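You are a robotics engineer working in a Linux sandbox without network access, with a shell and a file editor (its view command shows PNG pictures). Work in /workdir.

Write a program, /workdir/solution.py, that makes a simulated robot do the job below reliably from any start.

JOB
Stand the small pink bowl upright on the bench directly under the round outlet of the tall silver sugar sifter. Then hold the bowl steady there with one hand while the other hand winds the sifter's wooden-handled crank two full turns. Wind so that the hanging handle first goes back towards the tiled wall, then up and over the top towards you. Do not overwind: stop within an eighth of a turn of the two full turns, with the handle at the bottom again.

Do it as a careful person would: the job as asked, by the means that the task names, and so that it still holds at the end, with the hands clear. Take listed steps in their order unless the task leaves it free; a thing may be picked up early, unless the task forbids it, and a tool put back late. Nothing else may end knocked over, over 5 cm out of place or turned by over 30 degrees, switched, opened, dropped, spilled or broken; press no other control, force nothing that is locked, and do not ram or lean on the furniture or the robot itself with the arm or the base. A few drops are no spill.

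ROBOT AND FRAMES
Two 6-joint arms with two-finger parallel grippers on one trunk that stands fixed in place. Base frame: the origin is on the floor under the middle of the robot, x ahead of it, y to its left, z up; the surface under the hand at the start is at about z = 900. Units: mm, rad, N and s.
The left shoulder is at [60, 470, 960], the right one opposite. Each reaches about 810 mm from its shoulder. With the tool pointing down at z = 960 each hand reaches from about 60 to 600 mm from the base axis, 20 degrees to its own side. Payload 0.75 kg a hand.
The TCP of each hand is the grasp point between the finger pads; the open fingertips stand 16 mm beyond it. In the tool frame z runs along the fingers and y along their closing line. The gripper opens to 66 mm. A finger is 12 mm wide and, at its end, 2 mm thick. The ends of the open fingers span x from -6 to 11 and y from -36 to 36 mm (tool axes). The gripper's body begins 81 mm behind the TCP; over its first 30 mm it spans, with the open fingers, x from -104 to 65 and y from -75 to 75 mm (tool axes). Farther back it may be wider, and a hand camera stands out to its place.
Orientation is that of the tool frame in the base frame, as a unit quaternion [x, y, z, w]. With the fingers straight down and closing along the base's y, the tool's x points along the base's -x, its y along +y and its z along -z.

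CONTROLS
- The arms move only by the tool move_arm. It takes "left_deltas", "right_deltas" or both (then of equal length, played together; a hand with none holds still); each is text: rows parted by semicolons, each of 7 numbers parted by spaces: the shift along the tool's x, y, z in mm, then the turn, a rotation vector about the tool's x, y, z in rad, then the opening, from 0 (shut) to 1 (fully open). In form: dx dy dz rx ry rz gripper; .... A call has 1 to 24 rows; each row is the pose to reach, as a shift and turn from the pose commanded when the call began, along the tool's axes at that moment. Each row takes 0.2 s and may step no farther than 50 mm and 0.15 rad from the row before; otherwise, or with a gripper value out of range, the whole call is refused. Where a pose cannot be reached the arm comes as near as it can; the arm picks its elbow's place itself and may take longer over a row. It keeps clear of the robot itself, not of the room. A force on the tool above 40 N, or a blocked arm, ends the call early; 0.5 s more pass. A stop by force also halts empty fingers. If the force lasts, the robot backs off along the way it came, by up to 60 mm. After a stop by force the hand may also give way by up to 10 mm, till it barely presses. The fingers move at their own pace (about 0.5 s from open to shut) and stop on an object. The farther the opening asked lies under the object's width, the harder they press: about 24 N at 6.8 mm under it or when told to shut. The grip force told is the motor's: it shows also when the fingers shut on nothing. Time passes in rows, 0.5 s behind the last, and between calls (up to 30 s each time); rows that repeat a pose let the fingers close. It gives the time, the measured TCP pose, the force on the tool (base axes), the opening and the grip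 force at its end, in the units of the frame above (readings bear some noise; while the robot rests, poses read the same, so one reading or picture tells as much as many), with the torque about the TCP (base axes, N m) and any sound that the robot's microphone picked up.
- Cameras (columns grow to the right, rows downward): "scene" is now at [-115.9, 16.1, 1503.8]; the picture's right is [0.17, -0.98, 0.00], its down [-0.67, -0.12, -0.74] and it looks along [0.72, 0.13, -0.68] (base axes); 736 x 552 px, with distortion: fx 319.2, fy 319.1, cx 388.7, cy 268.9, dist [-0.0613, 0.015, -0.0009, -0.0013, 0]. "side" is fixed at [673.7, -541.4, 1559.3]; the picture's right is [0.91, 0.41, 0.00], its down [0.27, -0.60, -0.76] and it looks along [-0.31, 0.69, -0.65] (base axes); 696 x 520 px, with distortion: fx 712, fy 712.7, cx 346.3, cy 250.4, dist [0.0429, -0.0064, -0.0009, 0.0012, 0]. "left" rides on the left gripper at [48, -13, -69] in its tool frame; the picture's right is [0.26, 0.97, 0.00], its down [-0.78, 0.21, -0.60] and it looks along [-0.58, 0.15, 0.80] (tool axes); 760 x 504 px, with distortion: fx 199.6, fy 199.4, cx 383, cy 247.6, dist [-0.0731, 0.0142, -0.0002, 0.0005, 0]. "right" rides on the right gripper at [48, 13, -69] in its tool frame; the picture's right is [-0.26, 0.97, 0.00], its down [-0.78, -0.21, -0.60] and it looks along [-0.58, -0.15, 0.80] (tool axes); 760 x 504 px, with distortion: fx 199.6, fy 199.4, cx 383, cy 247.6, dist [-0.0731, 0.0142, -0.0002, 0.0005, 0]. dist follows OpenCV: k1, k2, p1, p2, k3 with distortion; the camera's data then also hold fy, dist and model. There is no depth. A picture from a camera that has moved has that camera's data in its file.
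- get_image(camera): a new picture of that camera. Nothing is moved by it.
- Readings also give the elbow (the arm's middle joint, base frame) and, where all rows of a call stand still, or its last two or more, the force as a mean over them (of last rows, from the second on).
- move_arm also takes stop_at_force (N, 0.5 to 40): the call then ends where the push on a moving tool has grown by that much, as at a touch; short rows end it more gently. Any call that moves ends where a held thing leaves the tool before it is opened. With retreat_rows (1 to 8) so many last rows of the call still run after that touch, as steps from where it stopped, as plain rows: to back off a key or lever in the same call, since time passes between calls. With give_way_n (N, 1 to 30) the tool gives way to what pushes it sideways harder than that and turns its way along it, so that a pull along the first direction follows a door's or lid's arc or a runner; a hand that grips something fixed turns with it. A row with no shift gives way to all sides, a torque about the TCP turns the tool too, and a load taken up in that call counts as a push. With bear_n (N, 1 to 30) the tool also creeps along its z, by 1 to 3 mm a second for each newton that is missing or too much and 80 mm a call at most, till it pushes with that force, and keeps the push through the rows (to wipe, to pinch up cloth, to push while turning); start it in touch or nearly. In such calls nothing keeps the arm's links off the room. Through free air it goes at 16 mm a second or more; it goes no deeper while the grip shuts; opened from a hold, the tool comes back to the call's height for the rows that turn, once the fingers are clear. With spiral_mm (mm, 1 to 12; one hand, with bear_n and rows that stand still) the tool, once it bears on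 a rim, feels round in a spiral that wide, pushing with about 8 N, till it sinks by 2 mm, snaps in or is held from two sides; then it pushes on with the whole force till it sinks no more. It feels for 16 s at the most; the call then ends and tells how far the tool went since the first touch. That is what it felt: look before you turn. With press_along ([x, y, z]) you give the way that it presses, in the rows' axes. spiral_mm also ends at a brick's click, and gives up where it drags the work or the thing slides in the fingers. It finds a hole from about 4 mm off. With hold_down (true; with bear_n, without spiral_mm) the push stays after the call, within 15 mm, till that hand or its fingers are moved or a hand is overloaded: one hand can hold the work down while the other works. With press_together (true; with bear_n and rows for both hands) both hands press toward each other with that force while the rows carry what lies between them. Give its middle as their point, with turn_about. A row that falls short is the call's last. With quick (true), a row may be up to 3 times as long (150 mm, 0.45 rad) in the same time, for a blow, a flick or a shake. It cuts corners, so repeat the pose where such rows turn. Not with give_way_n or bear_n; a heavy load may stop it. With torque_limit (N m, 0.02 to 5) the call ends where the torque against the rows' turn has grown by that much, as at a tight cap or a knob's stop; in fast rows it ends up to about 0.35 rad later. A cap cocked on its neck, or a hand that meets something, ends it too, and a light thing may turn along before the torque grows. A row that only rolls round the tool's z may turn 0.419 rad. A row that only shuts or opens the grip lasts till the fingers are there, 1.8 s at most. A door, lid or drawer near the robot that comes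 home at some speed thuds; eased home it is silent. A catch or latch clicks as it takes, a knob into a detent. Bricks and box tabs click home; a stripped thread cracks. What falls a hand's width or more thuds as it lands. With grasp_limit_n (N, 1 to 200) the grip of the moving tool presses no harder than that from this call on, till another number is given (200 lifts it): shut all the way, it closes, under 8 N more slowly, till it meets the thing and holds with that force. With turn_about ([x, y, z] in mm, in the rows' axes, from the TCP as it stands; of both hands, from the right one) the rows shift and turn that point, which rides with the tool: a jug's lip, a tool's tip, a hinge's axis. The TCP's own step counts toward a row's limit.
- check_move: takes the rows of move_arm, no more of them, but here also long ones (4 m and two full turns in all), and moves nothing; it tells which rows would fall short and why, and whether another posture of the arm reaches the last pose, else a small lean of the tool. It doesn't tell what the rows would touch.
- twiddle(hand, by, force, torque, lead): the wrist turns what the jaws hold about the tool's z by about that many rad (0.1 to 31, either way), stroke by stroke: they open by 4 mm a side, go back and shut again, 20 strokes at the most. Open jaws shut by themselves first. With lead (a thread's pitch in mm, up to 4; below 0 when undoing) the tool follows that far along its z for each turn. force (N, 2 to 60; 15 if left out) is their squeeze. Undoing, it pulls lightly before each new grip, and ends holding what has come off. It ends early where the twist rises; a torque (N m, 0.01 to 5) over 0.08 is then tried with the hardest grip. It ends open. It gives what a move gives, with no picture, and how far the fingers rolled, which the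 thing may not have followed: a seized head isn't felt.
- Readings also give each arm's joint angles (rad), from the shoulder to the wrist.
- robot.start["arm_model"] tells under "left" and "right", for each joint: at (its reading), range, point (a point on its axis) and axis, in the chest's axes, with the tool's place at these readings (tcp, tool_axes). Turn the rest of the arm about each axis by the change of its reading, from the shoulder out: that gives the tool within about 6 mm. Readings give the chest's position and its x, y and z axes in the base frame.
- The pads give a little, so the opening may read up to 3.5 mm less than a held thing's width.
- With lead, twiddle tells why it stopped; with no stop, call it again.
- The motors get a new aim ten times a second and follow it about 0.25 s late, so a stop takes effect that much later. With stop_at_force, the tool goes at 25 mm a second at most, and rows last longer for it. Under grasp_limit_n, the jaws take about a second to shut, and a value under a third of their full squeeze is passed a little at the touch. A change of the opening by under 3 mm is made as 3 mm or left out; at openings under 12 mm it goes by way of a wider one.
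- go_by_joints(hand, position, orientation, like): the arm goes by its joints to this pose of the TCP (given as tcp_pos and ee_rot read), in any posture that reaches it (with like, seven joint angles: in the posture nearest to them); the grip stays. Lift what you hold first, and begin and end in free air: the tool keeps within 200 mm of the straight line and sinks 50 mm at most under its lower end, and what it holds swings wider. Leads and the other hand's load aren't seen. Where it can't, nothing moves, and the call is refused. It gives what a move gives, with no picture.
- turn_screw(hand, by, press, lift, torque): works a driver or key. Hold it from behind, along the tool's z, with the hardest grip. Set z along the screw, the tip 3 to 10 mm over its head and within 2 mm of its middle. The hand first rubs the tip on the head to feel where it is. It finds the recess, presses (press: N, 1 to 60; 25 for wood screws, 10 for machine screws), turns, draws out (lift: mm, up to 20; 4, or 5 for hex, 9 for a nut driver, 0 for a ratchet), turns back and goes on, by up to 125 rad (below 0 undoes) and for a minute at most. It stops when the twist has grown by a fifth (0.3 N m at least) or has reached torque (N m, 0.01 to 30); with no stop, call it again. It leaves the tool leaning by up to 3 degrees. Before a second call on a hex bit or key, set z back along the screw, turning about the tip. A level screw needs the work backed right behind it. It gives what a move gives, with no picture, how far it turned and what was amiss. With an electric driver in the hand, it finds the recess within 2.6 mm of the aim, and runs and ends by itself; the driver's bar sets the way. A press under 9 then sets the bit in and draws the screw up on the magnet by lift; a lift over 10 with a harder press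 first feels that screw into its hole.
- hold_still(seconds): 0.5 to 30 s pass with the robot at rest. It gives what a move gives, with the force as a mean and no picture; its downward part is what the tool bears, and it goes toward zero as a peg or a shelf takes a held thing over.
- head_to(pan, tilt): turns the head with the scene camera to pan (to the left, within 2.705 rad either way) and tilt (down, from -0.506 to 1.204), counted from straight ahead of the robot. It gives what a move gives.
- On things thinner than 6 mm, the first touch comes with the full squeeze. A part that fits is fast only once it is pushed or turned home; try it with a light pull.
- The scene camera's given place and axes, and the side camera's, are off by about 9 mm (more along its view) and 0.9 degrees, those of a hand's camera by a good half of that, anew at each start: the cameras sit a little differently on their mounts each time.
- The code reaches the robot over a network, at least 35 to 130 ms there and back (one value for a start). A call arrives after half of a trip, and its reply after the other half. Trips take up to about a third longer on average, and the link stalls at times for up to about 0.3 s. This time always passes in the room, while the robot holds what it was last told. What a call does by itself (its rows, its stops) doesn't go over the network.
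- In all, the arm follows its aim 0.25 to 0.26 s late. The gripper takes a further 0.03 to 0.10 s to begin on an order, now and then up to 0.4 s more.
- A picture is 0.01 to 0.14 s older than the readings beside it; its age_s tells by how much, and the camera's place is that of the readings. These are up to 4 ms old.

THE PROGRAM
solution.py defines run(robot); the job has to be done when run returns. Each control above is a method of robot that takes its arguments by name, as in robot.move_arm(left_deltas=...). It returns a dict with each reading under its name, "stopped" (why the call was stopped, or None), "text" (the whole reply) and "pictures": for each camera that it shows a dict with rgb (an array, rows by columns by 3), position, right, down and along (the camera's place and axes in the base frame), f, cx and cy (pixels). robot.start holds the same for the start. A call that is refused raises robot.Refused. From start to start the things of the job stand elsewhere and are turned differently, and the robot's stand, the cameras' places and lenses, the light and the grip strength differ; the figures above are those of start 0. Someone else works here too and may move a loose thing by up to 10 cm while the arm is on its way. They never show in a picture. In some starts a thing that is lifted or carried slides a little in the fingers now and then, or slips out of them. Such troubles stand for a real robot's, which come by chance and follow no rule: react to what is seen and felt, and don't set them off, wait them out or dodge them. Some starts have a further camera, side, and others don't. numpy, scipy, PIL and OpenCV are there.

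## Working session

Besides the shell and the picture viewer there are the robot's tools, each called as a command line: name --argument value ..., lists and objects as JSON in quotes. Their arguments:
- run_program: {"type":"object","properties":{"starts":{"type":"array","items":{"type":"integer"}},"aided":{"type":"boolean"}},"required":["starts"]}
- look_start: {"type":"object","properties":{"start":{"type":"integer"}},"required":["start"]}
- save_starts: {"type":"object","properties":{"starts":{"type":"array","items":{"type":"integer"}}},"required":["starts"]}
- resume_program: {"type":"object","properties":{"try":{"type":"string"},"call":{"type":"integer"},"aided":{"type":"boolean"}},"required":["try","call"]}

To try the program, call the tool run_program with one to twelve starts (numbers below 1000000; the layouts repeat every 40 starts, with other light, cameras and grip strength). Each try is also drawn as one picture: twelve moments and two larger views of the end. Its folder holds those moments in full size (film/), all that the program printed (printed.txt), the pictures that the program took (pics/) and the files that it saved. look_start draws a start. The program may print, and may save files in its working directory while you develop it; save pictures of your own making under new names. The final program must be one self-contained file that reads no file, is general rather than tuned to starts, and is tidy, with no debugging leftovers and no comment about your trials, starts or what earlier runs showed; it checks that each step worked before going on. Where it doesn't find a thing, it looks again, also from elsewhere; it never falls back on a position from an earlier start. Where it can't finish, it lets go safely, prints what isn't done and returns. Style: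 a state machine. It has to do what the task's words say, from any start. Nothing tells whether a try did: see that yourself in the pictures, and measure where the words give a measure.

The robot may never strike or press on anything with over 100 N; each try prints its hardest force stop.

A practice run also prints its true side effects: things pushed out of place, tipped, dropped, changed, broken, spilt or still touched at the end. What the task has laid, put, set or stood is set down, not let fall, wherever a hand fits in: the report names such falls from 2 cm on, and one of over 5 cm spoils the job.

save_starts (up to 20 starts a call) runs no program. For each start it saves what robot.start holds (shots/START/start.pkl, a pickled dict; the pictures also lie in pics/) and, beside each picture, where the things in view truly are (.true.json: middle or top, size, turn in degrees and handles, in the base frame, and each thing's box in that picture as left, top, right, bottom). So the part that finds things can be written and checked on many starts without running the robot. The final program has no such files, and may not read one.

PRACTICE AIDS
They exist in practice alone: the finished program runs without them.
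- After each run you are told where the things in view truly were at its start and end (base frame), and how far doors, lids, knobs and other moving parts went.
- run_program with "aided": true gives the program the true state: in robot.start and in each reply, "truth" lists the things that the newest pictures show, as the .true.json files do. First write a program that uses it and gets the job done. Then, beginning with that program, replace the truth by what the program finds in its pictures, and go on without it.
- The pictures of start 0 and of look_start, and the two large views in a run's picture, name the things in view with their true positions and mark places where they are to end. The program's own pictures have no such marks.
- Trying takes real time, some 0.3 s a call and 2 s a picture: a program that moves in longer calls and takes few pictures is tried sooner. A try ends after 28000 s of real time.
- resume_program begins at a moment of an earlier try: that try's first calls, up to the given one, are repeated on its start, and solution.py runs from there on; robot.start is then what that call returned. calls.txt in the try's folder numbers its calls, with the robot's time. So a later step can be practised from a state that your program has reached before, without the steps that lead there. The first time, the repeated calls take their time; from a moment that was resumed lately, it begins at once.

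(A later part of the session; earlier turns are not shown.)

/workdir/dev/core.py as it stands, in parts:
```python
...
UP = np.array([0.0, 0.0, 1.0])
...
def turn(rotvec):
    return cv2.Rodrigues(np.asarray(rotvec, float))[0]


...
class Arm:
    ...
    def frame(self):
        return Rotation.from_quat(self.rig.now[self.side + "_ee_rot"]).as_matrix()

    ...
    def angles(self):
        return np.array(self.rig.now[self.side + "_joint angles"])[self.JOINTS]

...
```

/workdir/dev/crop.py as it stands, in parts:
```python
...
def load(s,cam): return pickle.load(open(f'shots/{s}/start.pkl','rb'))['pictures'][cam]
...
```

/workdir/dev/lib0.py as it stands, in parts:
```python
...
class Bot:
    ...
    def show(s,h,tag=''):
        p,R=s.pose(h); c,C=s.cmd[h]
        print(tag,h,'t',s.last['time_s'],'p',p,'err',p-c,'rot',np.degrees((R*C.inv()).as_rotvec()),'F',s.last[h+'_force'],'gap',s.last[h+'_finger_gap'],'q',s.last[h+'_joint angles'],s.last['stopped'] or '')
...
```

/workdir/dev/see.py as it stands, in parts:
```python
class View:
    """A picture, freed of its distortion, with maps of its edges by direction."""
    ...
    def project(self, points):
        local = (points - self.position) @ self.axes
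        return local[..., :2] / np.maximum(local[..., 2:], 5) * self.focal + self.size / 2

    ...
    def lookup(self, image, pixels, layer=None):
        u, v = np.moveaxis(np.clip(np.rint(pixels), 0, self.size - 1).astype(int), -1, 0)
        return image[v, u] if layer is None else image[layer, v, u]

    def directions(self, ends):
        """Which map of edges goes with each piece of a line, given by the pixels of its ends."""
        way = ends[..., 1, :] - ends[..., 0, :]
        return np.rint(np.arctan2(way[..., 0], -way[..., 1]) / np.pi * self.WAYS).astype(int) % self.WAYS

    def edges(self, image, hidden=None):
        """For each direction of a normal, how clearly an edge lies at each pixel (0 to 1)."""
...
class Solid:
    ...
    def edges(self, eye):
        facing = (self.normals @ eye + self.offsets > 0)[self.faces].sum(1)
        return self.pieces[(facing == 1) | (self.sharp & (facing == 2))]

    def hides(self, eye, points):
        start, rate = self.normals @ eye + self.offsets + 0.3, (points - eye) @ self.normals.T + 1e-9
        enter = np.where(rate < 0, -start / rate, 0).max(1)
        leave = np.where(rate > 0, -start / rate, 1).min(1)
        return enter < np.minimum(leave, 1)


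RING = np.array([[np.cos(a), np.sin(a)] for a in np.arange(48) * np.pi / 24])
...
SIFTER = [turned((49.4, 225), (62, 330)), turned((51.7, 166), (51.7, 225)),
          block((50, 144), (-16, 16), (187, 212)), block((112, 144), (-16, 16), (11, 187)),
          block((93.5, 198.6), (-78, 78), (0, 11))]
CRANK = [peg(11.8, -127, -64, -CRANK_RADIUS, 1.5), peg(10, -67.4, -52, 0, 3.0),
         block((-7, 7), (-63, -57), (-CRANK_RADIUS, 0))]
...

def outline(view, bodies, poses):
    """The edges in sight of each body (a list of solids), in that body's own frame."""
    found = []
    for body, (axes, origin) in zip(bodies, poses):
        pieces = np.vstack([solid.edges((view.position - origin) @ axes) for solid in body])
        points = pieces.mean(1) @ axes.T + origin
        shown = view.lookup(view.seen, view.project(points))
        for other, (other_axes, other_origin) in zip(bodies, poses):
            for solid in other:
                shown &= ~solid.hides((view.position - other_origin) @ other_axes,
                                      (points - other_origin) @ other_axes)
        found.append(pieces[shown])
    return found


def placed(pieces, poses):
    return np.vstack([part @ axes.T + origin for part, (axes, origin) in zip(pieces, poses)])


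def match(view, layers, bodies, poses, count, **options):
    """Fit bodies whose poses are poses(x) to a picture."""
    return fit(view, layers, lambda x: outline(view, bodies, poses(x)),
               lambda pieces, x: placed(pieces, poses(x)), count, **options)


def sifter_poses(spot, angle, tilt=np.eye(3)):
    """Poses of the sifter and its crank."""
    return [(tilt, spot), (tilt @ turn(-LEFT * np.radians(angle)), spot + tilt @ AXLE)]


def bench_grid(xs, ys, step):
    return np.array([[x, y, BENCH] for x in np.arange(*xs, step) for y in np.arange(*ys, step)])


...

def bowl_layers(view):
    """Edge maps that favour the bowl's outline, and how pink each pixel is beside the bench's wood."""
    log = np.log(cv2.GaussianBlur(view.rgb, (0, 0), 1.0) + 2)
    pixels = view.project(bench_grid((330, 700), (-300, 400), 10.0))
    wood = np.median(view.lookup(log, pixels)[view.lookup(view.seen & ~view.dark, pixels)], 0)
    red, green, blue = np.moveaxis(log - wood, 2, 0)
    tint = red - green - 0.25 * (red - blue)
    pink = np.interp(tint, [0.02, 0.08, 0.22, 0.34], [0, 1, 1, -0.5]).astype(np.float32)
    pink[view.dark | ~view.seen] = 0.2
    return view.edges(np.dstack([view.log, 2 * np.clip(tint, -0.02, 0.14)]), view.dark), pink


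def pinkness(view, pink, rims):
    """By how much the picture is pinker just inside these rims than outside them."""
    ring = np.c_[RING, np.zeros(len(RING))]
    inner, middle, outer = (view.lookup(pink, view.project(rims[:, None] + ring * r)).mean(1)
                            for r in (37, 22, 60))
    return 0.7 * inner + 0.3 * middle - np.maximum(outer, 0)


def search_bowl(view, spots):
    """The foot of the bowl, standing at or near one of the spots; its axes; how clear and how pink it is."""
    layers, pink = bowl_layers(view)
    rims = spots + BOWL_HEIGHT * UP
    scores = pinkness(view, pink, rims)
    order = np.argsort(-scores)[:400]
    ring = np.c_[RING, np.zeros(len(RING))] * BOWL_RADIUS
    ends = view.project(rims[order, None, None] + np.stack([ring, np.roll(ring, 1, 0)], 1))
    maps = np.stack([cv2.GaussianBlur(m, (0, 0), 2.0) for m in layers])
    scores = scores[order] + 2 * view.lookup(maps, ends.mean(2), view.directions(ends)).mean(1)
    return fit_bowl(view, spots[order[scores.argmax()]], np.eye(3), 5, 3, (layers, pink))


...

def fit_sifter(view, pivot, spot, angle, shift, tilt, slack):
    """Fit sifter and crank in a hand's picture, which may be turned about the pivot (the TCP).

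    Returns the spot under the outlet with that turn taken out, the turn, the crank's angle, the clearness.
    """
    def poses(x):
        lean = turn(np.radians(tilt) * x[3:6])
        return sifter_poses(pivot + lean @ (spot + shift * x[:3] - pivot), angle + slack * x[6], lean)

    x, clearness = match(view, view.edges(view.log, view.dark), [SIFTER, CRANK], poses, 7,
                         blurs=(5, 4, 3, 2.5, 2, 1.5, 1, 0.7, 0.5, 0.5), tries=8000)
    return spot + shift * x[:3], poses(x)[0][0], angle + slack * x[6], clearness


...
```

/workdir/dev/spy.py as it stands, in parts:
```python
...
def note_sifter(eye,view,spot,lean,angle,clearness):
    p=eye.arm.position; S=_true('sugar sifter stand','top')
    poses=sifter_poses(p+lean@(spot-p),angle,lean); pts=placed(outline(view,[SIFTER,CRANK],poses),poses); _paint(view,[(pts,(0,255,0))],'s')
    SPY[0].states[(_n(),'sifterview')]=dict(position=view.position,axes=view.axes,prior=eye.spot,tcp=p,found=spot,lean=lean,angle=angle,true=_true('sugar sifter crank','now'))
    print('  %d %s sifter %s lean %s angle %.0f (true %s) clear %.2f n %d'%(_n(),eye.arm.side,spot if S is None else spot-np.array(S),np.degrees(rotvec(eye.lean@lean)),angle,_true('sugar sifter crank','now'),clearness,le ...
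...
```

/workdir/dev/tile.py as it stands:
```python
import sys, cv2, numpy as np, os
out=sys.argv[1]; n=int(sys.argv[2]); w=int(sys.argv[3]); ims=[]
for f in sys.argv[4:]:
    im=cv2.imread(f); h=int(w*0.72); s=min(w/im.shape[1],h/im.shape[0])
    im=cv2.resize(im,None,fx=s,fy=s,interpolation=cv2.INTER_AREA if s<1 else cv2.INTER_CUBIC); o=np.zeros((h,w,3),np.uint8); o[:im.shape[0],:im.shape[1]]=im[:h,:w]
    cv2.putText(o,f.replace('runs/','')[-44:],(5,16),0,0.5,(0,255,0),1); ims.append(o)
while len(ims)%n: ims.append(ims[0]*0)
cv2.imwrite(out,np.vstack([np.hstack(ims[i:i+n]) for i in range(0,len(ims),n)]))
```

```bash
cd /workdir && cat >> dev/vis.py <<'EOF'
def views(run,kind):
    """logged views of a run: (call, camera, View, record)"""
    st=pickle.load(open('/workdir/runs/%s/states.pkl'%run,'rb')); log=pickle.load(open('/workdir/runs/%s/log.pkl'%run,'rb'))
    calls=[(i,k['camera'],d) for i,(n,k,d) in enumerate(log) if n=='get_image']
    files=sorted(f for f in glob.glob('/workdir/runs/%s/pics/*.png'%run) if '/000_' not in f); calls=calls[-len(files):]
    for (i,cam,d),f in zip(calls,files):
        if (i,kind) in st:
            pic=dict(d['cams'][cam]); pic['rgb']=cv2.imread(f)[:,:,::-1]; v=View(pic); r=st[(i,kind)]; v.position,v.axes=r['position'],r['axes']
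            yield i,cam,v,r
EOF
cat > /tmp/t3.py <<'EOF'
exec(open('/workdir/dev/vis.py').read())
np.set_printoptions(precision=2)
for run in ('017_start10','017_start9','017_start11'):
  for i,cam,v,r in list(views(run,'bowlview'))[:16]:
    log=np.log(cv2.GaussianBlur(v.rgb,(0,0),1.0)+2)
    px=v.project(bench_grid((330,700),(-300,400),10.0)); ok=v.lookup(v.seen&~v.dark,px); wood=np.median(v.lookup(log,px)[ok],0)
    R,G,B=np.moveaxis(log-wood,2,0); tint=R-G-0.25*(R-B)
    ring=np.c_[RING,np.zeros(48)]; out=[]
    for rad in (22,36,60):
        p=v.project(r['found']+28*UP+ring*rad); m=v.lookup(v.seen&~v.dark,p)
        out.append('%2d %s'%(m.sum(),np.percentile(v.lookup(tint,p)[m],[10,50,90]) if m.any() else ''))
    print(run,i,cam,np.round(np.exp(wood)),*out)
EOF
python /tmp/t3.py
```

```text
017_start10 11 scene [193. 164. 119.] 48 [0.12 0.13 0.13] 48 [0.09 0.11 0.13] 48 [-0.01 -0.    0.03]
017_start10 13 left [191. 161. 119.] 23 [0.14 0.16 0.17] 26 [0.01 0.1  0.16] 27 [-0.01  0.    0.01]
017_start10 15 left [192. 162. 117.] 48 [0.02 0.14 0.14] 48 [0.01 0.12 0.14] 46 [-0.    0.    0.01]
017_start10 17 left [181. 153. 111.] 37 [0.01 0.13 0.14] 40 [0.1  0.13 0.14] 41 [-0.05  0.    0.01]
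017_start10 19 left [174. 146. 105.] 24 [-0.02  0.1   0.12] 37 [0.09 0.12 0.13] 29 [-0.01 -0.    0.  ]
017_start10 26 left [160. 132.  94.] 32 [-0.1   0.09  0.12] 25 [0.1  0.12 0.13] 31 [-0.05 -0.01  0.  ]
017_start10 28 left [166. 137.  98.] 27 [-0.04  0.1   0.12] 26 [0.06 0.12 0.12] 32 [-0.03 -0.01 -0.  ]
017_start10 30 left [172. 143. 101.] 30 [-0.01  0.12  0.12] 29 [0.08 0.11 0.12] 34 [-0.04 -0.    0.  ]
017_start10 33 left [185. 155. 113.] 24 [0.01 0.1  0.11] 35 [0.09 0.12 0.12] 37 [-0.12 -0.    0.  ]
017_start10 37 left [198. 166. 122.] 48 [0.11 0.12 0.13] 47 [0.03 0.11 0.13] 43 [-0.01 -0.01 -0.  ]
017_start10 40 left [196. 161. 116.] 34 [0.1  0.11 0.12] 37 [0.06 0.1  0.12] 38 [-0.03 -0.01 -0.01]
017_start10 42 left [187. 155. 109.] 17 [0.1  0.12 0.12] 34 [-0.03  0.11  0.13] 35 [-0.01 -0.    0.  ]
017_start10 46 left [181. 149. 105.] 28 [0.05 0.11 0.12] 30 [0.08 0.1  0.11] 36 [-0.04 -0.01 -0.  ]
017_start10 48 left [162. 129.  88.] 31 [-0.07  0.1   0.1 ] 29 [0.06 0.07 0.09] 36 [-0.05 -0.03 -0.02]
017_start10 50 left [125.  96.  63.] 25 [0.02 0.08 0.08] 33 [0.01 0.07 0.09] 35 [-0.13 -0.04 -0.03]
017_start10 52 left [144. 108.  72.] 26 [-0.02  0.06  0.07] 33 [0.01 0.05 0.07] 35 [-0.14 -0.06 -0.05]
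017_start9 11 scene [202. 178. 127.] 48 [0.11 0.12 0.14] 48 [0.08 0.1  0.13] 48 [-0.01 -0.    0.02]
017_start9 13 left [219. 190. 146.] 48 [0.11 0.13 0.15] 48 [0.1  0.11 0.14] 45 [-0.01 -0.    0.07]
017_start9 15 left [215. 187. 143.] 46 [0.1  0.13 0.15] 42 [0.11 0.12 0.14] 41 [-0.01 -0.    0.01]
017_start9 17 left [217. 188. 144.] 33 [0.1  0.14 0.15] 38 [0.11 0.13 0.14] 33 [-0.01 -0.01  0.01]
017_start9 20 left [235. 203. 157.] 24 [-0.02  0.13  0.13] 34 [0.1  0.11 0.14] 33 [-0.03 -0.02 -0.01]
017_start9 25 left [220. 191. 147.] 31 [0.02 0.13 0.14] 22 [0.05 0.1  0.14] 29 [-0.03 -0.01 -0.  ]
017_start9 28 left [200. 174. 135.] 30 [0.08 0.13 0.14] 26 [0.1  0.12 0.13] 36 [-0.03 -0.01 -0.  ]
017_start9 31 left [193. 168. 128.] 29 [0.11 0.13 0.14] 25 [0.04 0.1  0.14] 33 [-0.03  0.    0.01]
017_start9 35 left [213. 187. 145.] 22 [0.09 0.13 0.14] 35 [0.1  0.12 0.15] 36 [-0.02 -0.    0.01]
017_start9 39 left [212. 183. 141.] 48 [0.11 0.13 0.14] 44 [0.09 0.11 0.13] 43 [-0.02 -0.01  0.  ]
017_start9 41 left [199. 172. 130.] 30 [0.11 0.13 0.14] 35 [0.08 0.11 0.14] 38 [-0.01 -0.01  0.  ]
017_start9 44 left [195. 168. 125.] 18 [0.11 0.12 0.13] 33 [0.03 0.1  0.13] 37 [-0.01 -0.01  0.  ]
017_start9 47 left [191. 164. 122.] 27 [0.11 0.12 0.13] 25 [0.1  0.11 0.11] 35 [-0.06 -0.01 -0.  ]
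017_start9 50 left [185. 158. 114.] 27 [0.11 0.12 0.13] 25 [0.1  0.11 0.12] 36 [-0.03 -0.    0.  ]
017_start9 52 left [184. 154. 113.] 29 [0.09 0.1  0.11] 25 [0.05 0.09 0.11] 34 [-0.06 -0.02 -0.01]
017_start9 56 left [172. 146. 107.] 24 [0.1  0.11 0.13] 34 [0.03 0.11 0.13] 38 [-0.03 -0.    0.  ]
017_start11 10 scene [223. 185. 140.] 48 [0.12 0.13 0.14] 48 [0.08 0.11 0.14] 48 [-0.   -0.    0.04]
017_start11 12 left [195. 164. 123.] 25 [0.15 0.17 0.18] 25 [0.16 0.17 0.18] 10 [-0.01  0.01  0.05]
017_start11 14 left [202. 170. 125.] 48 [0.06 0.14 0.15] 46 [0.06 0.12 0.14] 44 [-0.    0.    0.01]
017_start11 16 left [204. 170. 126.] 48 [0.1  0.12 0.14] 48 [0.06 0.11 0.13] 48 [-0.03 -0.01  0.  ]
017_start11 20 left [199. 166. 123.] 48 [0.03 0.13 0.14] 45 [0.02 0.11 0.13] 41 [-0.03 -0.01  0.  ]
017_start11 22 left [203. 171. 128.] 36 [0.05 0.13 0.15] 39 [-0.02  0.12  0.14] 42 [-0.12 -0.01  0.  ]
017_start11 27 left [193. 162. 120.] 21 [-0.08  0.12  0.13] 37 [0.09 0.12 0.13] 32 [-0.08 -0.01 -0.  ]
017_start11 33 left [189. 158. 116.] 30 [-0.03  0.12  0.13] 26 [0.1  0.11 0.13] 32 [-0.06 -0.02 -0.  ]
017_start11 35 left [183. 153. 112.] 26 [0.04 0.13 0.14] 27 [0.12 0.12 0.14] 27 [-0.05  0.    0.01]
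017_start11 37 left [184. 153. 111.] 27 [0.01 0.12 0.14] 25 [0.05 0.11 0.14] 28 [-0.12  0.    0.01]
017_start11 43 left [191. 158. 117.] 23 [0.09 0.12 0.13] 36 [0.05 0.11 0.14] 37 [-0.02 -0.    0.  ]
017_start11 48 left [213. 179. 132.] 48 [0.12 0.13 0.14] 48 [0.08 0.11 0.14] 43 [-0.01 -0.    0.  ]
017_start11 50 left [200. 167. 122.] 33 [0.12 0.14 0.15] 36 [0.11 0.12 0.14] 39 [-0.02  0.    0.01]
017_start11 52 left [201. 169. 124.] 18 [0.11 0.13 0.13] 35 [-0.    0.11  0.14] 33 [-0.    0.    0.01]
017_start11 60 left [195. 162. 118.] 29 [0.11 0.13 0.14] 26 [0.11 0.11 0.13] 34 [-0.01 -0.    0.  ]
017_start11 62 left [157. 128.  91.] 33 [0.03 0.11 0.12] 27 [0.1  0.1  0.12] 34 [-0.02 -0.01 -0.  ]
```

```bash
cd /workdir && python - <<'EOF'
s=open('dev/see.py').read()
a=s.index('def outline'); b=s.index('def placed')
s=s[:a]+'''def outline(view, bodies, poses, first=0):
    """The edges in sight of each body (a list of solids) from the first on, in that body's own frame."""
    found = []
    for body, (axes, origin) in zip(bodies[first:], poses[first:]):
        pieces = np.vstack([solid.edges((view.position - origin) @ axes) for solid in body])
        points = pieces.mean(1) @ axes.T + origin
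        shown = view.lookup(view.seen, view.project(points))
        for other, (other_axes, other_origin) in zip(bodies, poses):
            for solid in other:
                shown &= ~solid.hides((view.position - other_origin) @ other_axes,
                                      (points - other_origin) @ other_axes)
        found.append(pieces[shown])
    return found


'''+s[b:]
a=s.index('def bowl_layers'); b=s.index('def search_bowl')
s=s[:a]+'''def bowl_layers(view):
    """Edge maps that favour the bowl's outline, and how pink each pixel is beside the bench's wood."""
    log = np.log(cv2.GaussianBlur(view.rgb, (0, 0), 1.0) + 2)
    pixels = view.project(bench_grid((330, 760), (-300, 400), 6.0))
    samples = view.lookup(log, pixels)[view.lookup(view.seen & ~view.dark, pixels)]
    low, high = np.percentile(samples[:, 1], [45, 85])
    wood = np.median(samples[(samples[:, 1] >= low) & (samples[:, 1] <= high)], 0)
    red, green, blue = np.moveaxis(log - wood, 2, 0)
    tint = red - green - 0.25 * (red - blue)
    pink = np.interp(tint, [0.02, 0.08, 0.22, 0.34], [0, 1, 1, -0.5]).astype(np.float32)
    pink[view.dark | ~view.seen] = np.nan
    return view.edges(np.dstack([view.log, 2 * np.clip(tint, -0.02, 0.14)]), view.dark), pink


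def pinkness(view, pink, rims):
    """By how much the picture is pinker just inside these rims than outside them, where they show."""
    ring = np.c_[RING, np.zeros(len(RING))]
    rings = [view.lookup(pink, view.project(rims[:, None] + ring * r)) for r in (36, 22, 56)]
    inner, middle, outer = (np.nansum(r, 1) / (np.isfinite(r).sum(1) + 6) for r in rings)
    return 0.7 * inner + 0.3 * middle - np.maximum(outer, 0)


'''+s[b:]
a=s.index('def fit_sifter')
s=s[:a]+'''def crank_scores(view, layers, spot, lean, angles):
    """How well the crank's edges show at each of these angles."""
    maps, scores = np.stack([cv2.GaussianBlur(m, (0, 0), 1.5) for m in layers]), []
    for angle in angles:
        poses = sifter_poses(spot, angle, lean)
        ends = view.project(placed(outline(view, [SIFTER, CRANK], poses, 1), poses[1:]))
        ends = ends[~view.lookup(view.dark, ends.mean(1))]
        scores.append((view.lookup(maps, ends.mean(1), view.directions(ends)).sum() + 2) / (len(ends) + 20))
    return np.array(scores)


def fit_sifter(view, layers, pivot, spot, spread, angle, slack):
    """Fit sifter and crank in a hand's picture, which may be shifted and turned about the pivot.

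    `spread` is a square root of the covariance of that shift and turn, `slack` the doubt about the angle.
    Returns the shift and turn as six numbers, the crank's angle and the clearness.
    """
    def poses(x):
        shift, lean = spread[:3] @ x[:6], turn(spread[3:] @ x[:6])
        return sifter_poses(pivot + lean @ (spot + shift - pivot), angle + slack * x[6], lean)

    x, clearness = match(view, layers, [SIFTER, CRANK], poses, 7,
                         blurs=(5, 4, 3, 2.5, 2, 1.5, 1, 0.7, 0.5, 0.5), tries=8000)
    return spread @ x[:6], angle + slack * x[6], clearness
'''
open('dev/see.py','w').write(s)
EOF
cat > /tmp/t4.py <<'EOF'
exec(open('/workdir/dev/vis.py').read())
np.set_printoptions(precision=2)
for run in ('017_start9','017_start11'):
  for i,cam,v,r in views(run,'sifterview'):
    if cam!='right' or (run[-2:]=='11' and i>160): continue
    p=r['tcp']; spot=p+r['lean']@(r['found']-p); A=np.arange(0,360,3.); t=time.time()
    sc=crank_scores(v,v.edges(v.log,v.dark),spot,r['lean'],A); k=sc.argmax(); far=abs((A-A[k]+180)%360-180)>25
    print(run,i,'true %.0f fit %.0f scan %.0f  score %.2f  rival %.2f at %.0f  t %.2f'%(r['true']%360,r['angle']%360,A[k],sc[k],sc[far].max(),A[far][sc[far].argmax()],time.time()-t), '  <<<' if abs((A[k]-r['true']+180)%360-180)>8 else '')
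EOF
python /tmp/t4.py
cat > /tmp/t5.py <<'EOF'
exec(open('/workdir/dev/vis.py').read())
for run in ('017_start10','017_start9','017_start11'):
  out=[]
  for i,cam,v,r in views(run,'bowlview'):
    foot=r['found']-28*UP; lay=bowl_layers(v)
    out.append('%.2f'%pinkness(v,lay[1],(foot+56*UP)[None])[0])
  print(run,*out)
EOF
python /tmp/t5.py
```

```text
017_start9 80 true 0 fit 2 scan 3  score 0.37  rival 0.13 at 30  t 0.26 
017_start9 82 true 0 fit 1 scan 0  score 0.28  rival 0.15 at 27  t 0.22 
017_start9 86 true 22 fit 23 scan 30  score 0.26  rival 0.12 at 57  t 0.22 
017_start9 88 true 49 fit 48 scan 48  score 0.38  rival 0.18 at 267  t 0.22 
017_start9 90 true 83 fit 84 scan 84  score 0.48  rival 0.25 at 141  t 0.20 
017_start9 92 true 113 fit 114 scan 114  score 0.46  rival 0.27 at 180  t 0.22 
017_start9 94 true 138 fit 139 scan 189  score 0.26  rival 0.22 at 135  t 0.21   <<<
017_start9 96 true 164 fit 164 scan 165  score 0.34  rival 0.15 at 138  t 0.22 
017_start9 98 true 199 fit 199 scan 198  score 0.37  rival 0.15 at 141  t 0.22 
017_start9 103 true 203 fit 201 scan 201  score 0.54  rival 0.25 at 141  t 0.24 
017_start9 106 true 203 fit 207 scan 207  score 0.47  rival 0.16 at 93  t 0.28 
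017_start9 110 true 226 fit 228 scan 228  score 0.36  rival 0.23 at 36  t 0.24 
017_start9 115 true 226 fit 228 scan 228  score 0.34  rival 0.18 at 87  t 0.27 
017_start9 117 true 226 fit 227 scan 228  score 0.35  rival 0.22 at 63  t 0.24 
017_start9 121 true 261 fit 264 scan 264  score 0.33  rival 0.21 at 318  t 0.22 
017_start9 123 true 281 fit 282 scan 282  score 0.38  rival 0.26 at 57  t 0.23 
017_start9 125 true 310 fit 311 scan 312  score 0.34  rival 0.22 at 42  t 0.21 
017_start9 127 true 338 fit 340 scan 339  score 0.23  rival 0.20 at 33  t 0.22 
017_start9 129 true 6 fit 7 scan 6  score 0.31  rival 0.20 at 51  t 0.24 
017_start9 131 true 38 fit 37 scan 36  score 0.22  rival 0.21 at 111  t 0.21 
017_start9 133 true 70 fit 69 scan 69  score 0.53  rival 0.23 at 135  t 0.21 
017_start9 135 true 109 fit 107 scan 108  score 0.41  rival 0.28 at 147  t 0.21 
017_start9 137 true 145 fit 145 scan 69  score 0.25  rival 0.23 at 192  t 0.23   <<<
017_start9 142 true 152 fit 151 scan 150  score 0.27  rival 0.21 at 123  t 0.22 
017_start9 144 true 152 fit 149 scan 147  score 0.31  rival 0.16 at 183  t 0.23 
017_start9 148 true 185 fit 197 scan 180  score 0.21  rival 0.19 at 150  t 0.21 
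017_start9 153 true 205 fit 204 scan 204  score 0.48  rival 0.24 at 144  t 0.23 
017_start9 156 true 205 fit 209 scan 210  score 0.36  rival 0.16 at 93  t 0.25 
017_start9 160 true 242 fit 244 scan 246  score 0.20  rival 0.19 at 342  t 0.23 
017_start9 162 true 272 fit 271 scan 270  score 0.32  rival 0.24 at 303  t 0.23 
017_start9 164 true 299 fit 299 scan 297  score 0.27  rival 0.21 at 51  t 0.23 
017_start9 166 true 325 fit 326 scan 327  score 0.24  rival 0.22 at 39  t 0.35 
017_start9 168 true 353 fit 354 scan 354  score 0.43  rival 0.18 at 48  t 0.21 
017_start9 173 true 348 fit 350 scan 351  score 0.25  rival 0.12 at 57  t 0.22 
017_start11 79 true 0 fit 2 scan 3  score 0.31  rival 0.10 at 57  t 0.25 
017_start11 81 true 0 fit 1 scan 0  score 0.28  rival 0.15 at 57  t 0.26 
017_start11 85 true 22 fit 22 scan 21  score 0.26  rival 0.13 at 54  t 0.23 
017_start11 87 true 50 fit 50 scan 51  score 0.21  rival 0.19 at 111  t 0.23 
017_start11 89 true 80 fit 78 scan 78  score 0.40  rival 0.26 at 51  t 0.22 
017_start11 91 true 117 fit 118 scan 180  score 0.23  rival 0.20 at 117  t 0.23   <<<
017_start11 93 true 143 fit 140 scan 141  score 0.25  rival 0.23 at 66  t 0.22 
017_start11 95 true 170 fit 167 scan 168  score 0.27  rival 0.14 at 126  t 0.22 
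017_start11 97 true 198 fit 197 scan 198  score 0.33  rival 0.22 at 303  t 0.22 
017_start11 102 true 198 fit 197 scan 198  score 0.40  rival 0.18 at 141  t 0.23 
017_start11 105 true 198 fit 198 scan 213  score 0.18  rival 0.17 at 69  t 0.25   <<<
017_start11 112 true 195 fit 201 scan 177  score 0.16  rival 0.15 at 87  t 0.25   <<<
017_start11 114 true 195 fit 199 scan 27  score 0.17  rival 0.17 at 87  t 0.26   <<<
017_start11 118 true 215 fit 222 scan 222  score 0.20  rival 0.20 at 45  t 0.23 
017_start11 120 true 241 fit 263 scan 264  score 0.17  rival 0.10 at 12  t 0.25   <<<
017_start11 122 true 255 fit 286 scan 48  score 0.19  rival 0.18 at 315  t 0.27   <<<
017_start11 127 true 253 fit 288 scan 72  score 0.19  rival 0.17 at 21  t 0.30   <<<
017_start11 129 true 253 fit 290 scan 60  score 0.18  rival 0.13 at 30  t 0.28   <<<
017_start11 136 true 254 fit 289 scan 18  score 0.18  rival 0.13 at 75  t 0.25   <<<
017_start11 138 true 254 fit 294 scan 75  score 0.15  rival 0.13 at 0  t 0.25   <<<
017_start11 145 true 256 fit 290 scan 18  score 0.20  rival 0.11 at 57  t 0.23   <<<
017_start11 147 true 256 fit 292 scan 60  score 0.19  rival 0.13 at 0  t 0.27   <<<
017_start11 151 true 266 fit 318 scan 42  score 0.15  rival 0.14 at 354  t 0.22   <<<
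017_start11 153 true 266 fit 357 scan 42  score 0.19  rival 0.15 at 0  t 0.23   <<<
017_start11 155 true 266 fit 20 scan 42  score 0.25  rival 0.13 at 6  t 0.23   <<<
017_start11 157 true 266 fit 46 scan 114  score 0.30  rival 0.18 at 63  t 0.25   <<<
017_start11 159 true 266 fit 73 scan 108  score 0.25  rival 0.21 at 75  t 0.21   <<<
017_start10 0.79 0.61 0.71 0.77 0.74 0.66 0.67 0.73 0.78 0.81 0.81 0.72 0.79 0.76 0.74 0.75 0.74 0.78 0.75 0.81 0.67 0.78 0.74 0.77 0.71 0.79 0.75 0.79 0.68 0.76 0.74 0.79 0.68 0.76 0.77 0.77 0.70 0.78 0.75 0.79 0.70 0.77 0.76 0.77 0.71 0.76
017_start9 0.85 0.77 0.85 0.79 0.77 0.68 0.77 0.66 0.80 0.87 0.82 0.75 0.80 0.79 0.76 0.76 0.83 0.81 0.72 0.77 0.78 0.71 0.79 0.80
017_start11 0.76 0.68 0.80 0.83 0.76 0.75 0.79 0.74 0.78 0.70 0.75 0.84 0.80 0.70 0.81 0.80 0.77 0.78 0.77 0.76
```

```bash
cd /workdir && p=runs/017_start11; python dev/tile.py /tmp/a.png 4 500 $p/ov_079.jpg $p/ov_081.jpg $p/ov_085.jpg $p/ov_087.jpg $p/ov_089.jpg $p/ov_091.jpg $p/ov_093.jpg $p/ov_095.jpg $p/ov_097.jpg $p/ov_102.jpg runs/017_start9/ov_106.jpg runs/017_start9/ov_110.jpg runs/017_start9/ov_121.jpg runs/017_start9/ov_123.jpg runs/017_start9/ov_125.jpg runs/017_start9/ov_127.jpg
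```

```text
(no output)
```

View /tmp/a.png

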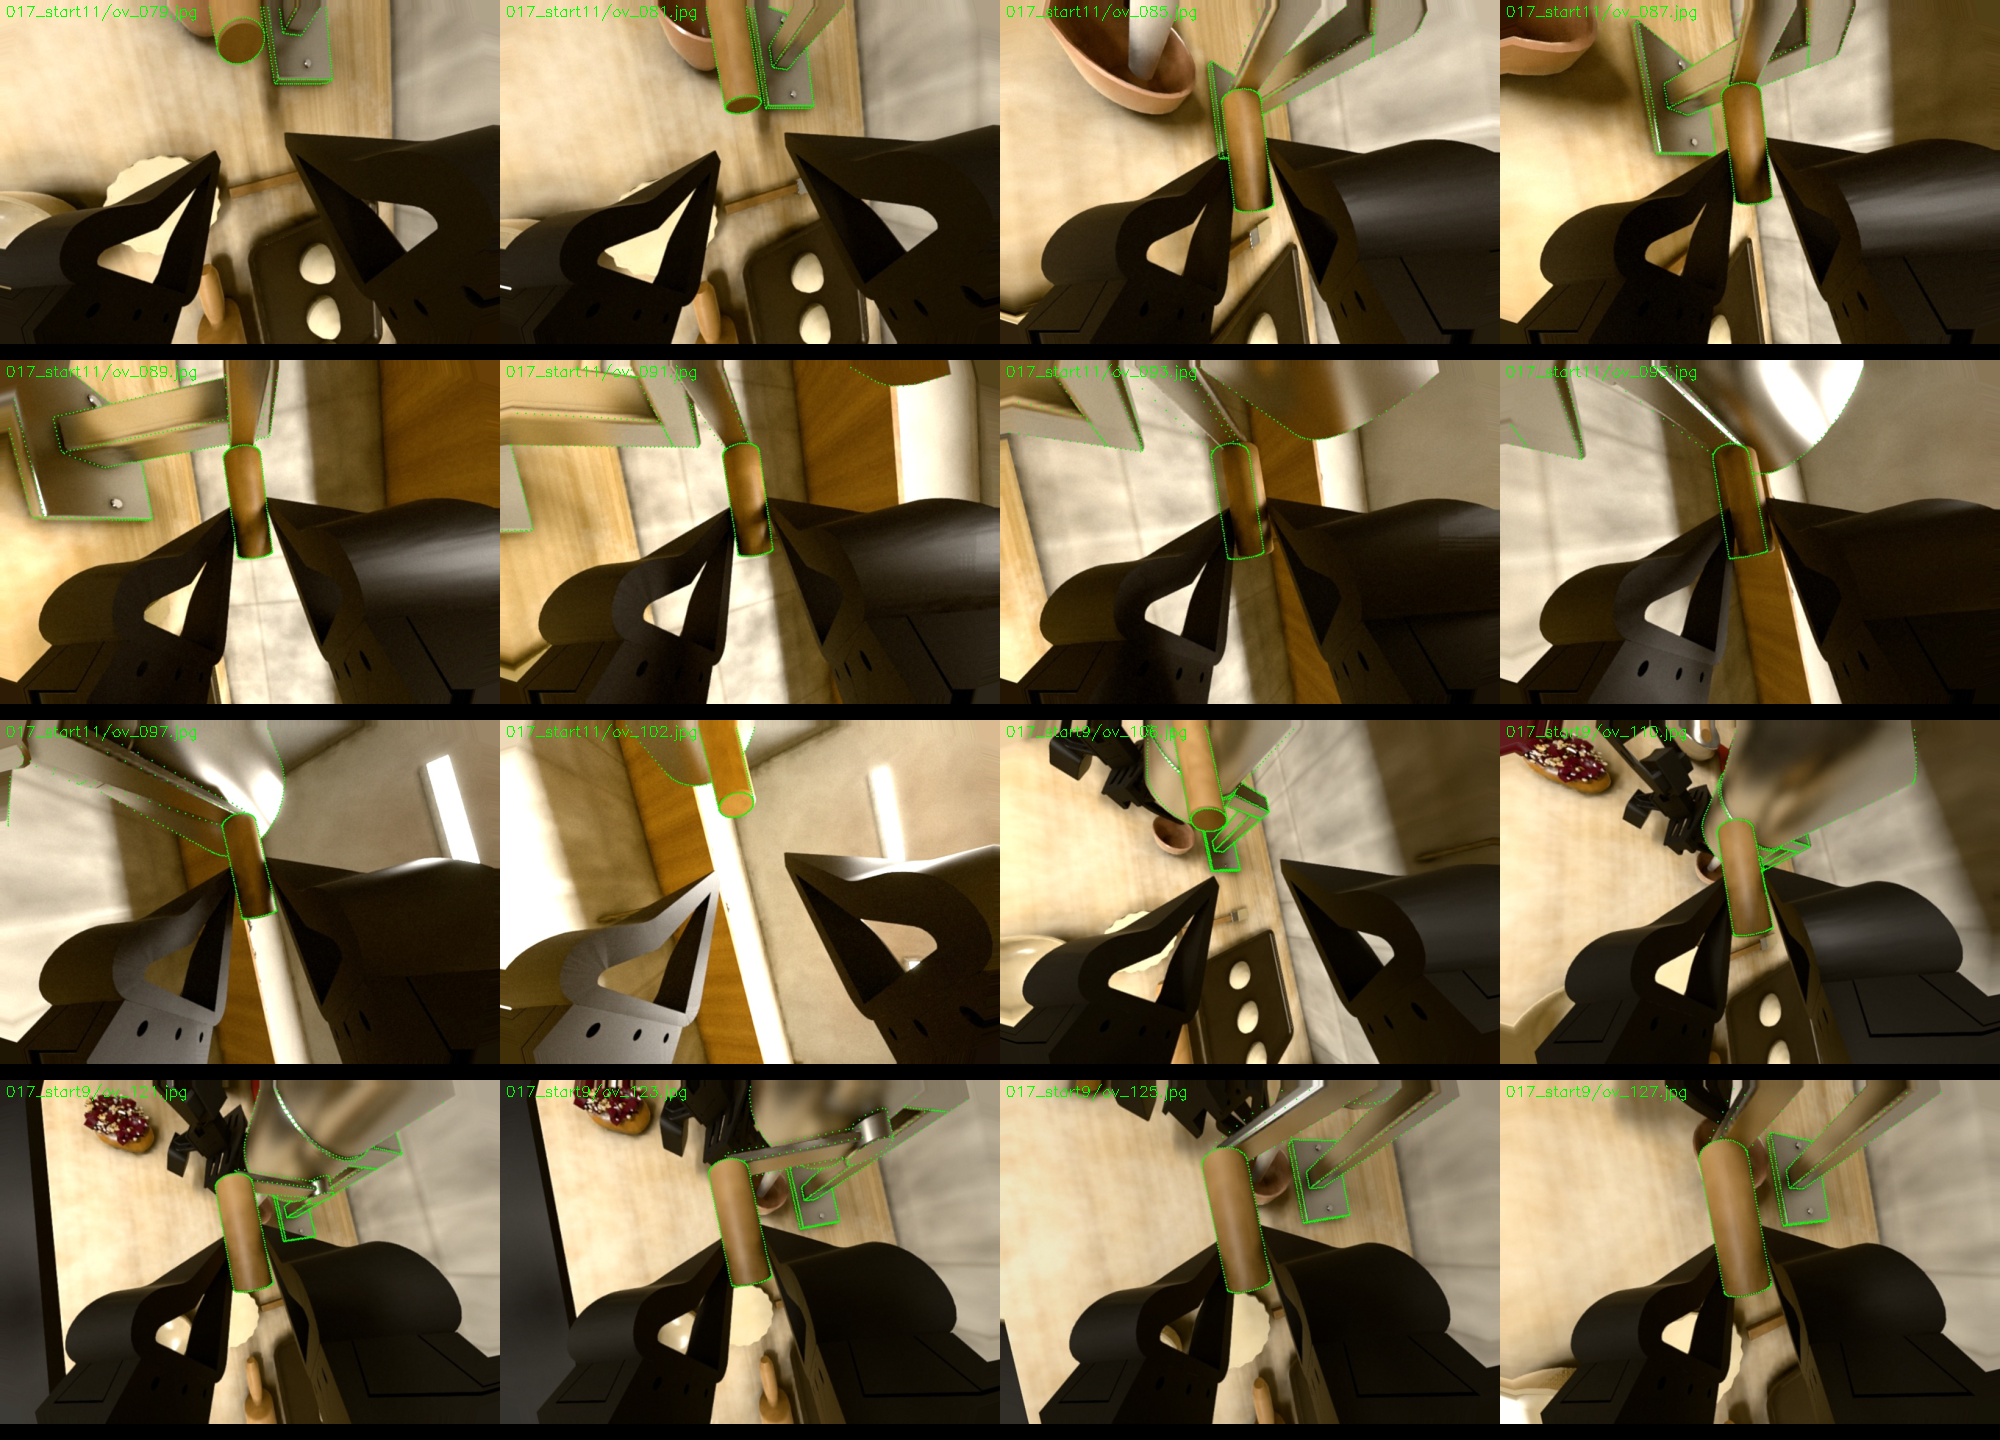

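```bash
cd /workdir && sed -i 's/A=np.arange(0,360,3.)/A=r["angle"]+np.arange(-60,60,1.)/; s/print(run,i,/print(run,i,"at fit %.2f"%sc[60],/' /tmp/t4.py && python /tmp/t4.py | cut -c5-
```

```text
start9 80 at fit 0.47 true 0 fit 2 scan 2  score 0.47  rival 0.15 at 29  t 0.26 
start9 82 at fit 0.50 true 0 fit 1 scan 1  score 0.50  rival 0.17 at 44  t 0.25 
start9 86 at fit 0.42 true 22 fit 23 scan 23  score 0.42  rival 0.12 at 57  t 0.23 
start9 88 at fit 0.49 true 49 fit 48 scan 48  score 0.49  rival 0.15 at 97  t 0.26 
start9 90 at fit 0.50 true 83 fit 84 scan 84  score 0.50  rival 0.28 at 122  t 0.21 
start9 92 at fit 0.46 true 113 fit 114 scan 114  score 0.46  rival 0.20 at 79  t 0.23 
start9 94 at fit 0.38 true 138 fit 139 scan 139  score 0.38  rival 0.27 at 188  t 0.23 
start9 96 at fit 0.41 true 164 fit 164 scan 164  score 0.41  rival 0.16 at 138  t 0.31 
start9 98 at fit 0.42 true 199 fit 199 scan 199  score 0.42  rival 0.23 at 255  t 0.23 
start9 103 at fit 0.54 true 203 fit 201 scan 201  score 0.54  rival 0.25 at 141  t 0.24 
start9 106 at fit 0.47 true 203 fit 207 scan 207  score 0.47  rival 0.08 at 151  t 0.25 
start9 110 at fit 0.36 true 226 fit 228 scan 228  score 0.36  rival 0.18 at 200  t 0.24 
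start9 115 at fit 0.35 true 226 fit 228 scan 228  score 0.35  rival 0.11 at 201  t 0.24 
start9 117 at fit 0.37 true 226 fit 227 scan 227  score 0.37  rival 0.14 at 183  t 0.25 
start9 121 at fit 0.33 true 261 fit 264 scan 264  score 0.33  rival 0.21 at 317  t 0.23 
start9 123 at fit 0.38 true 281 fit 282 scan 282  score 0.38  rival 0.20 at 249  t 0.24 
start9 125 at fit 0.46 true 310 fit 311 scan 311  score 0.46  rival 0.22 at 274  t 0.23 
start9 127 at fit 0.44 true 338 fit 340 scan 340  score 0.44  rival 0.27 at 394  t 0.24 
start9 129 at fit 0.45 true 6 fit 7 scan 367  score 0.45  rival 0.21 at 395  t 0.23 
start9 131 at fit 0.43 true 38 fit 37 scan 397  score 0.43  rival 0.19 at 454  t 0.24 
start9 133 at fit 0.55 true 70 fit 69 scan 429  score 0.55  rival 0.23 at 459  t 0.21 
start9 135 at fit 0.52 true 109 fit 107 scan 467  score 0.52  rival 0.24 at 512  t 0.25 
start9 137 at fit 0.43 true 145 fit 145 scan 505  score 0.43  rival 0.22 at 552  t 0.25 
start9 142 at fit 0.50 true 152 fit 151 scan 511  score 0.50  rival 0.29 at 482  t 0.26 
start9 144 at fit 0.38 true 152 fit 149 scan 509  score 0.38  rival 0.23 at 470  t 0.27 
start9 148 at fit 0.25 true 185 fit 197 scan 557  score 0.25  rival 0.19 at 510  t 0.23   <<<
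start9 153 at fit 0.53 true 205 fit 204 scan 564  score 0.53  rival 0.21 at 504  t 0.25 
start9 156 at fit 0.44 true 205 fit 209 scan 569  score 0.44  rival 0.08 at 511  t 0.27 
start9 160 at fit 0.29 true 242 fit 244 scan 604  score 0.29  rival 0.13 at 549  t 0.25 
start9 162 at fit 0.38 true 272 fit 271 scan 631  score 0.38  rival 0.24 at 661  t 0.24 
start9 164 at fit 0.39 true 299 fit 299 scan 659  score 0.39  rival 0.16 at 714  t 0.23 
start9 166 at fit 0.47 true 325 fit 326 scan 686  score 0.47  rival 0.15 at 744  t 0.22 
start9 168 at fit 0.46 true 353 fit 354 scan 714  score 0.46  rival 0.25 at 754  t 0.24 
start9 173 at fit 0.50 true 348 fit 350 scan 710  score 0.50  rival 0.16 at 746  t 0.25 
start11 79 at fit 0.46 true 0 fit 2 scan 2  score 0.46  rival 0.12 at 40  t 0.25 
start11 81 at fit 0.49 true 0 fit 1 scan 1  score 0.49  rival 0.17 at 59  t 0.27 
start11 85 at fit 0.43 true 22 fit 22 scan 22  score 0.43  rival 0.16 at 53  t 0.23 
start11 87 at fit 0.49 true 50 fit 50 scan 50  score 0.49  rival 0.16 at 94  t 0.25 
start11 89 at fit 0.52 true 80 fit 78 scan 78  score 0.52  rival 0.20 at 115  t 0.24 
start11 91 at fit 0.46 true 117 fit 118 scan 118  score 0.46  rival 0.20 at 63  t 0.26 
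start11 93 at fit 0.28 true 143 fit 140 scan 140  score 0.28  rival 0.28 at 187  t 0.25 
start11 95 at fit 0.32 true 170 fit 167 scan 167  score 0.32  rival 0.15 at 126  t 0.24 
start11 97 at fit 0.37 true 198 fit 197 scan 197  score 0.37  rival 0.17 at 256  t 0.25 
start11 102 at fit 0.55 true 198 fit 197 scan 197  score 0.55  rival 0.19 at 140  t 0.27 
start11 105 at fit 0.16 true 198 fit 198 scan 214  score 0.19  rival 0.14 at 170  t 0.26   <<<
start11 112 at fit 0.14 true 195 fit 201 scan 177  score 0.16  rival 0.14 at 215  t 0.26   <<<
start11 114 at fit 0.14 true 195 fit 199 scan 173  score 0.15  rival 0.14 at 211  t 0.25   <<<
start11 118 at fit 0.21 true 215 fit 222 scan 222  score 0.21  rival 0.11 at 162  t 0.24 
start11 120 at fit 0.18 true 241 fit 263 scan 263  score 0.18  rival 0.13 at 229  t 0.24   <<<
start11 122 at fit 0.11 true 255 fit 286 scan 250  score 0.20  rival 0.19 at 314  t 0.23 
start11 127 at fit 0.13 true 253 fit 288 scan 288  score 0.13  rival 0.11 at 252  t 0.24   <<<
start11 129 at fit 0.11 true 253 fit 290 scan 290  score 0.11  rival 0.10 at 349  t 0.24   <<<
start11 136 at fit 0.12 true 254 fit 289 scan 289  score 0.12  rival 0.11 at 260  t 0.26   <<<
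start11 138 at fit 0.12 true 254 fit 294 scan 294  score 0.12  rival 0.10 at 351  t 0.25   <<<
start11 145 at fit 0.11 true 256 fit 290 scan 290  score 0.11  rival 0.11 at 329  t 0.24   <<<
start11 147 at fit 0.12 true 256 fit 292 scan 292  score 0.12  rival 0.11 at 351  t 0.25   <<<
start11 151 at fit 0.11 true 266 fit 318 scan 351  score 0.15  rival 0.11 at 318  t 0.24   <<<
start11 153 at fit 0.15 true 266 fit 357 scan 403  score 0.20  rival 0.15 at 357  t 0.23   <<<
start11 155 at fit 0.16 true 266 fit 20 scan 402  score 0.24  rival 0.13 at 366  t 0.23   <<<
start11 157 at fit 0.23 true 266 fit 46 scan 406  score 0.23  rival 0.19 at 458  t 0.23   <<<
start11 159 at fit 0.22 true 266 fit 73 scan 468  score 0.23  rival 0.22 at 433  t 0.21   <<<
```

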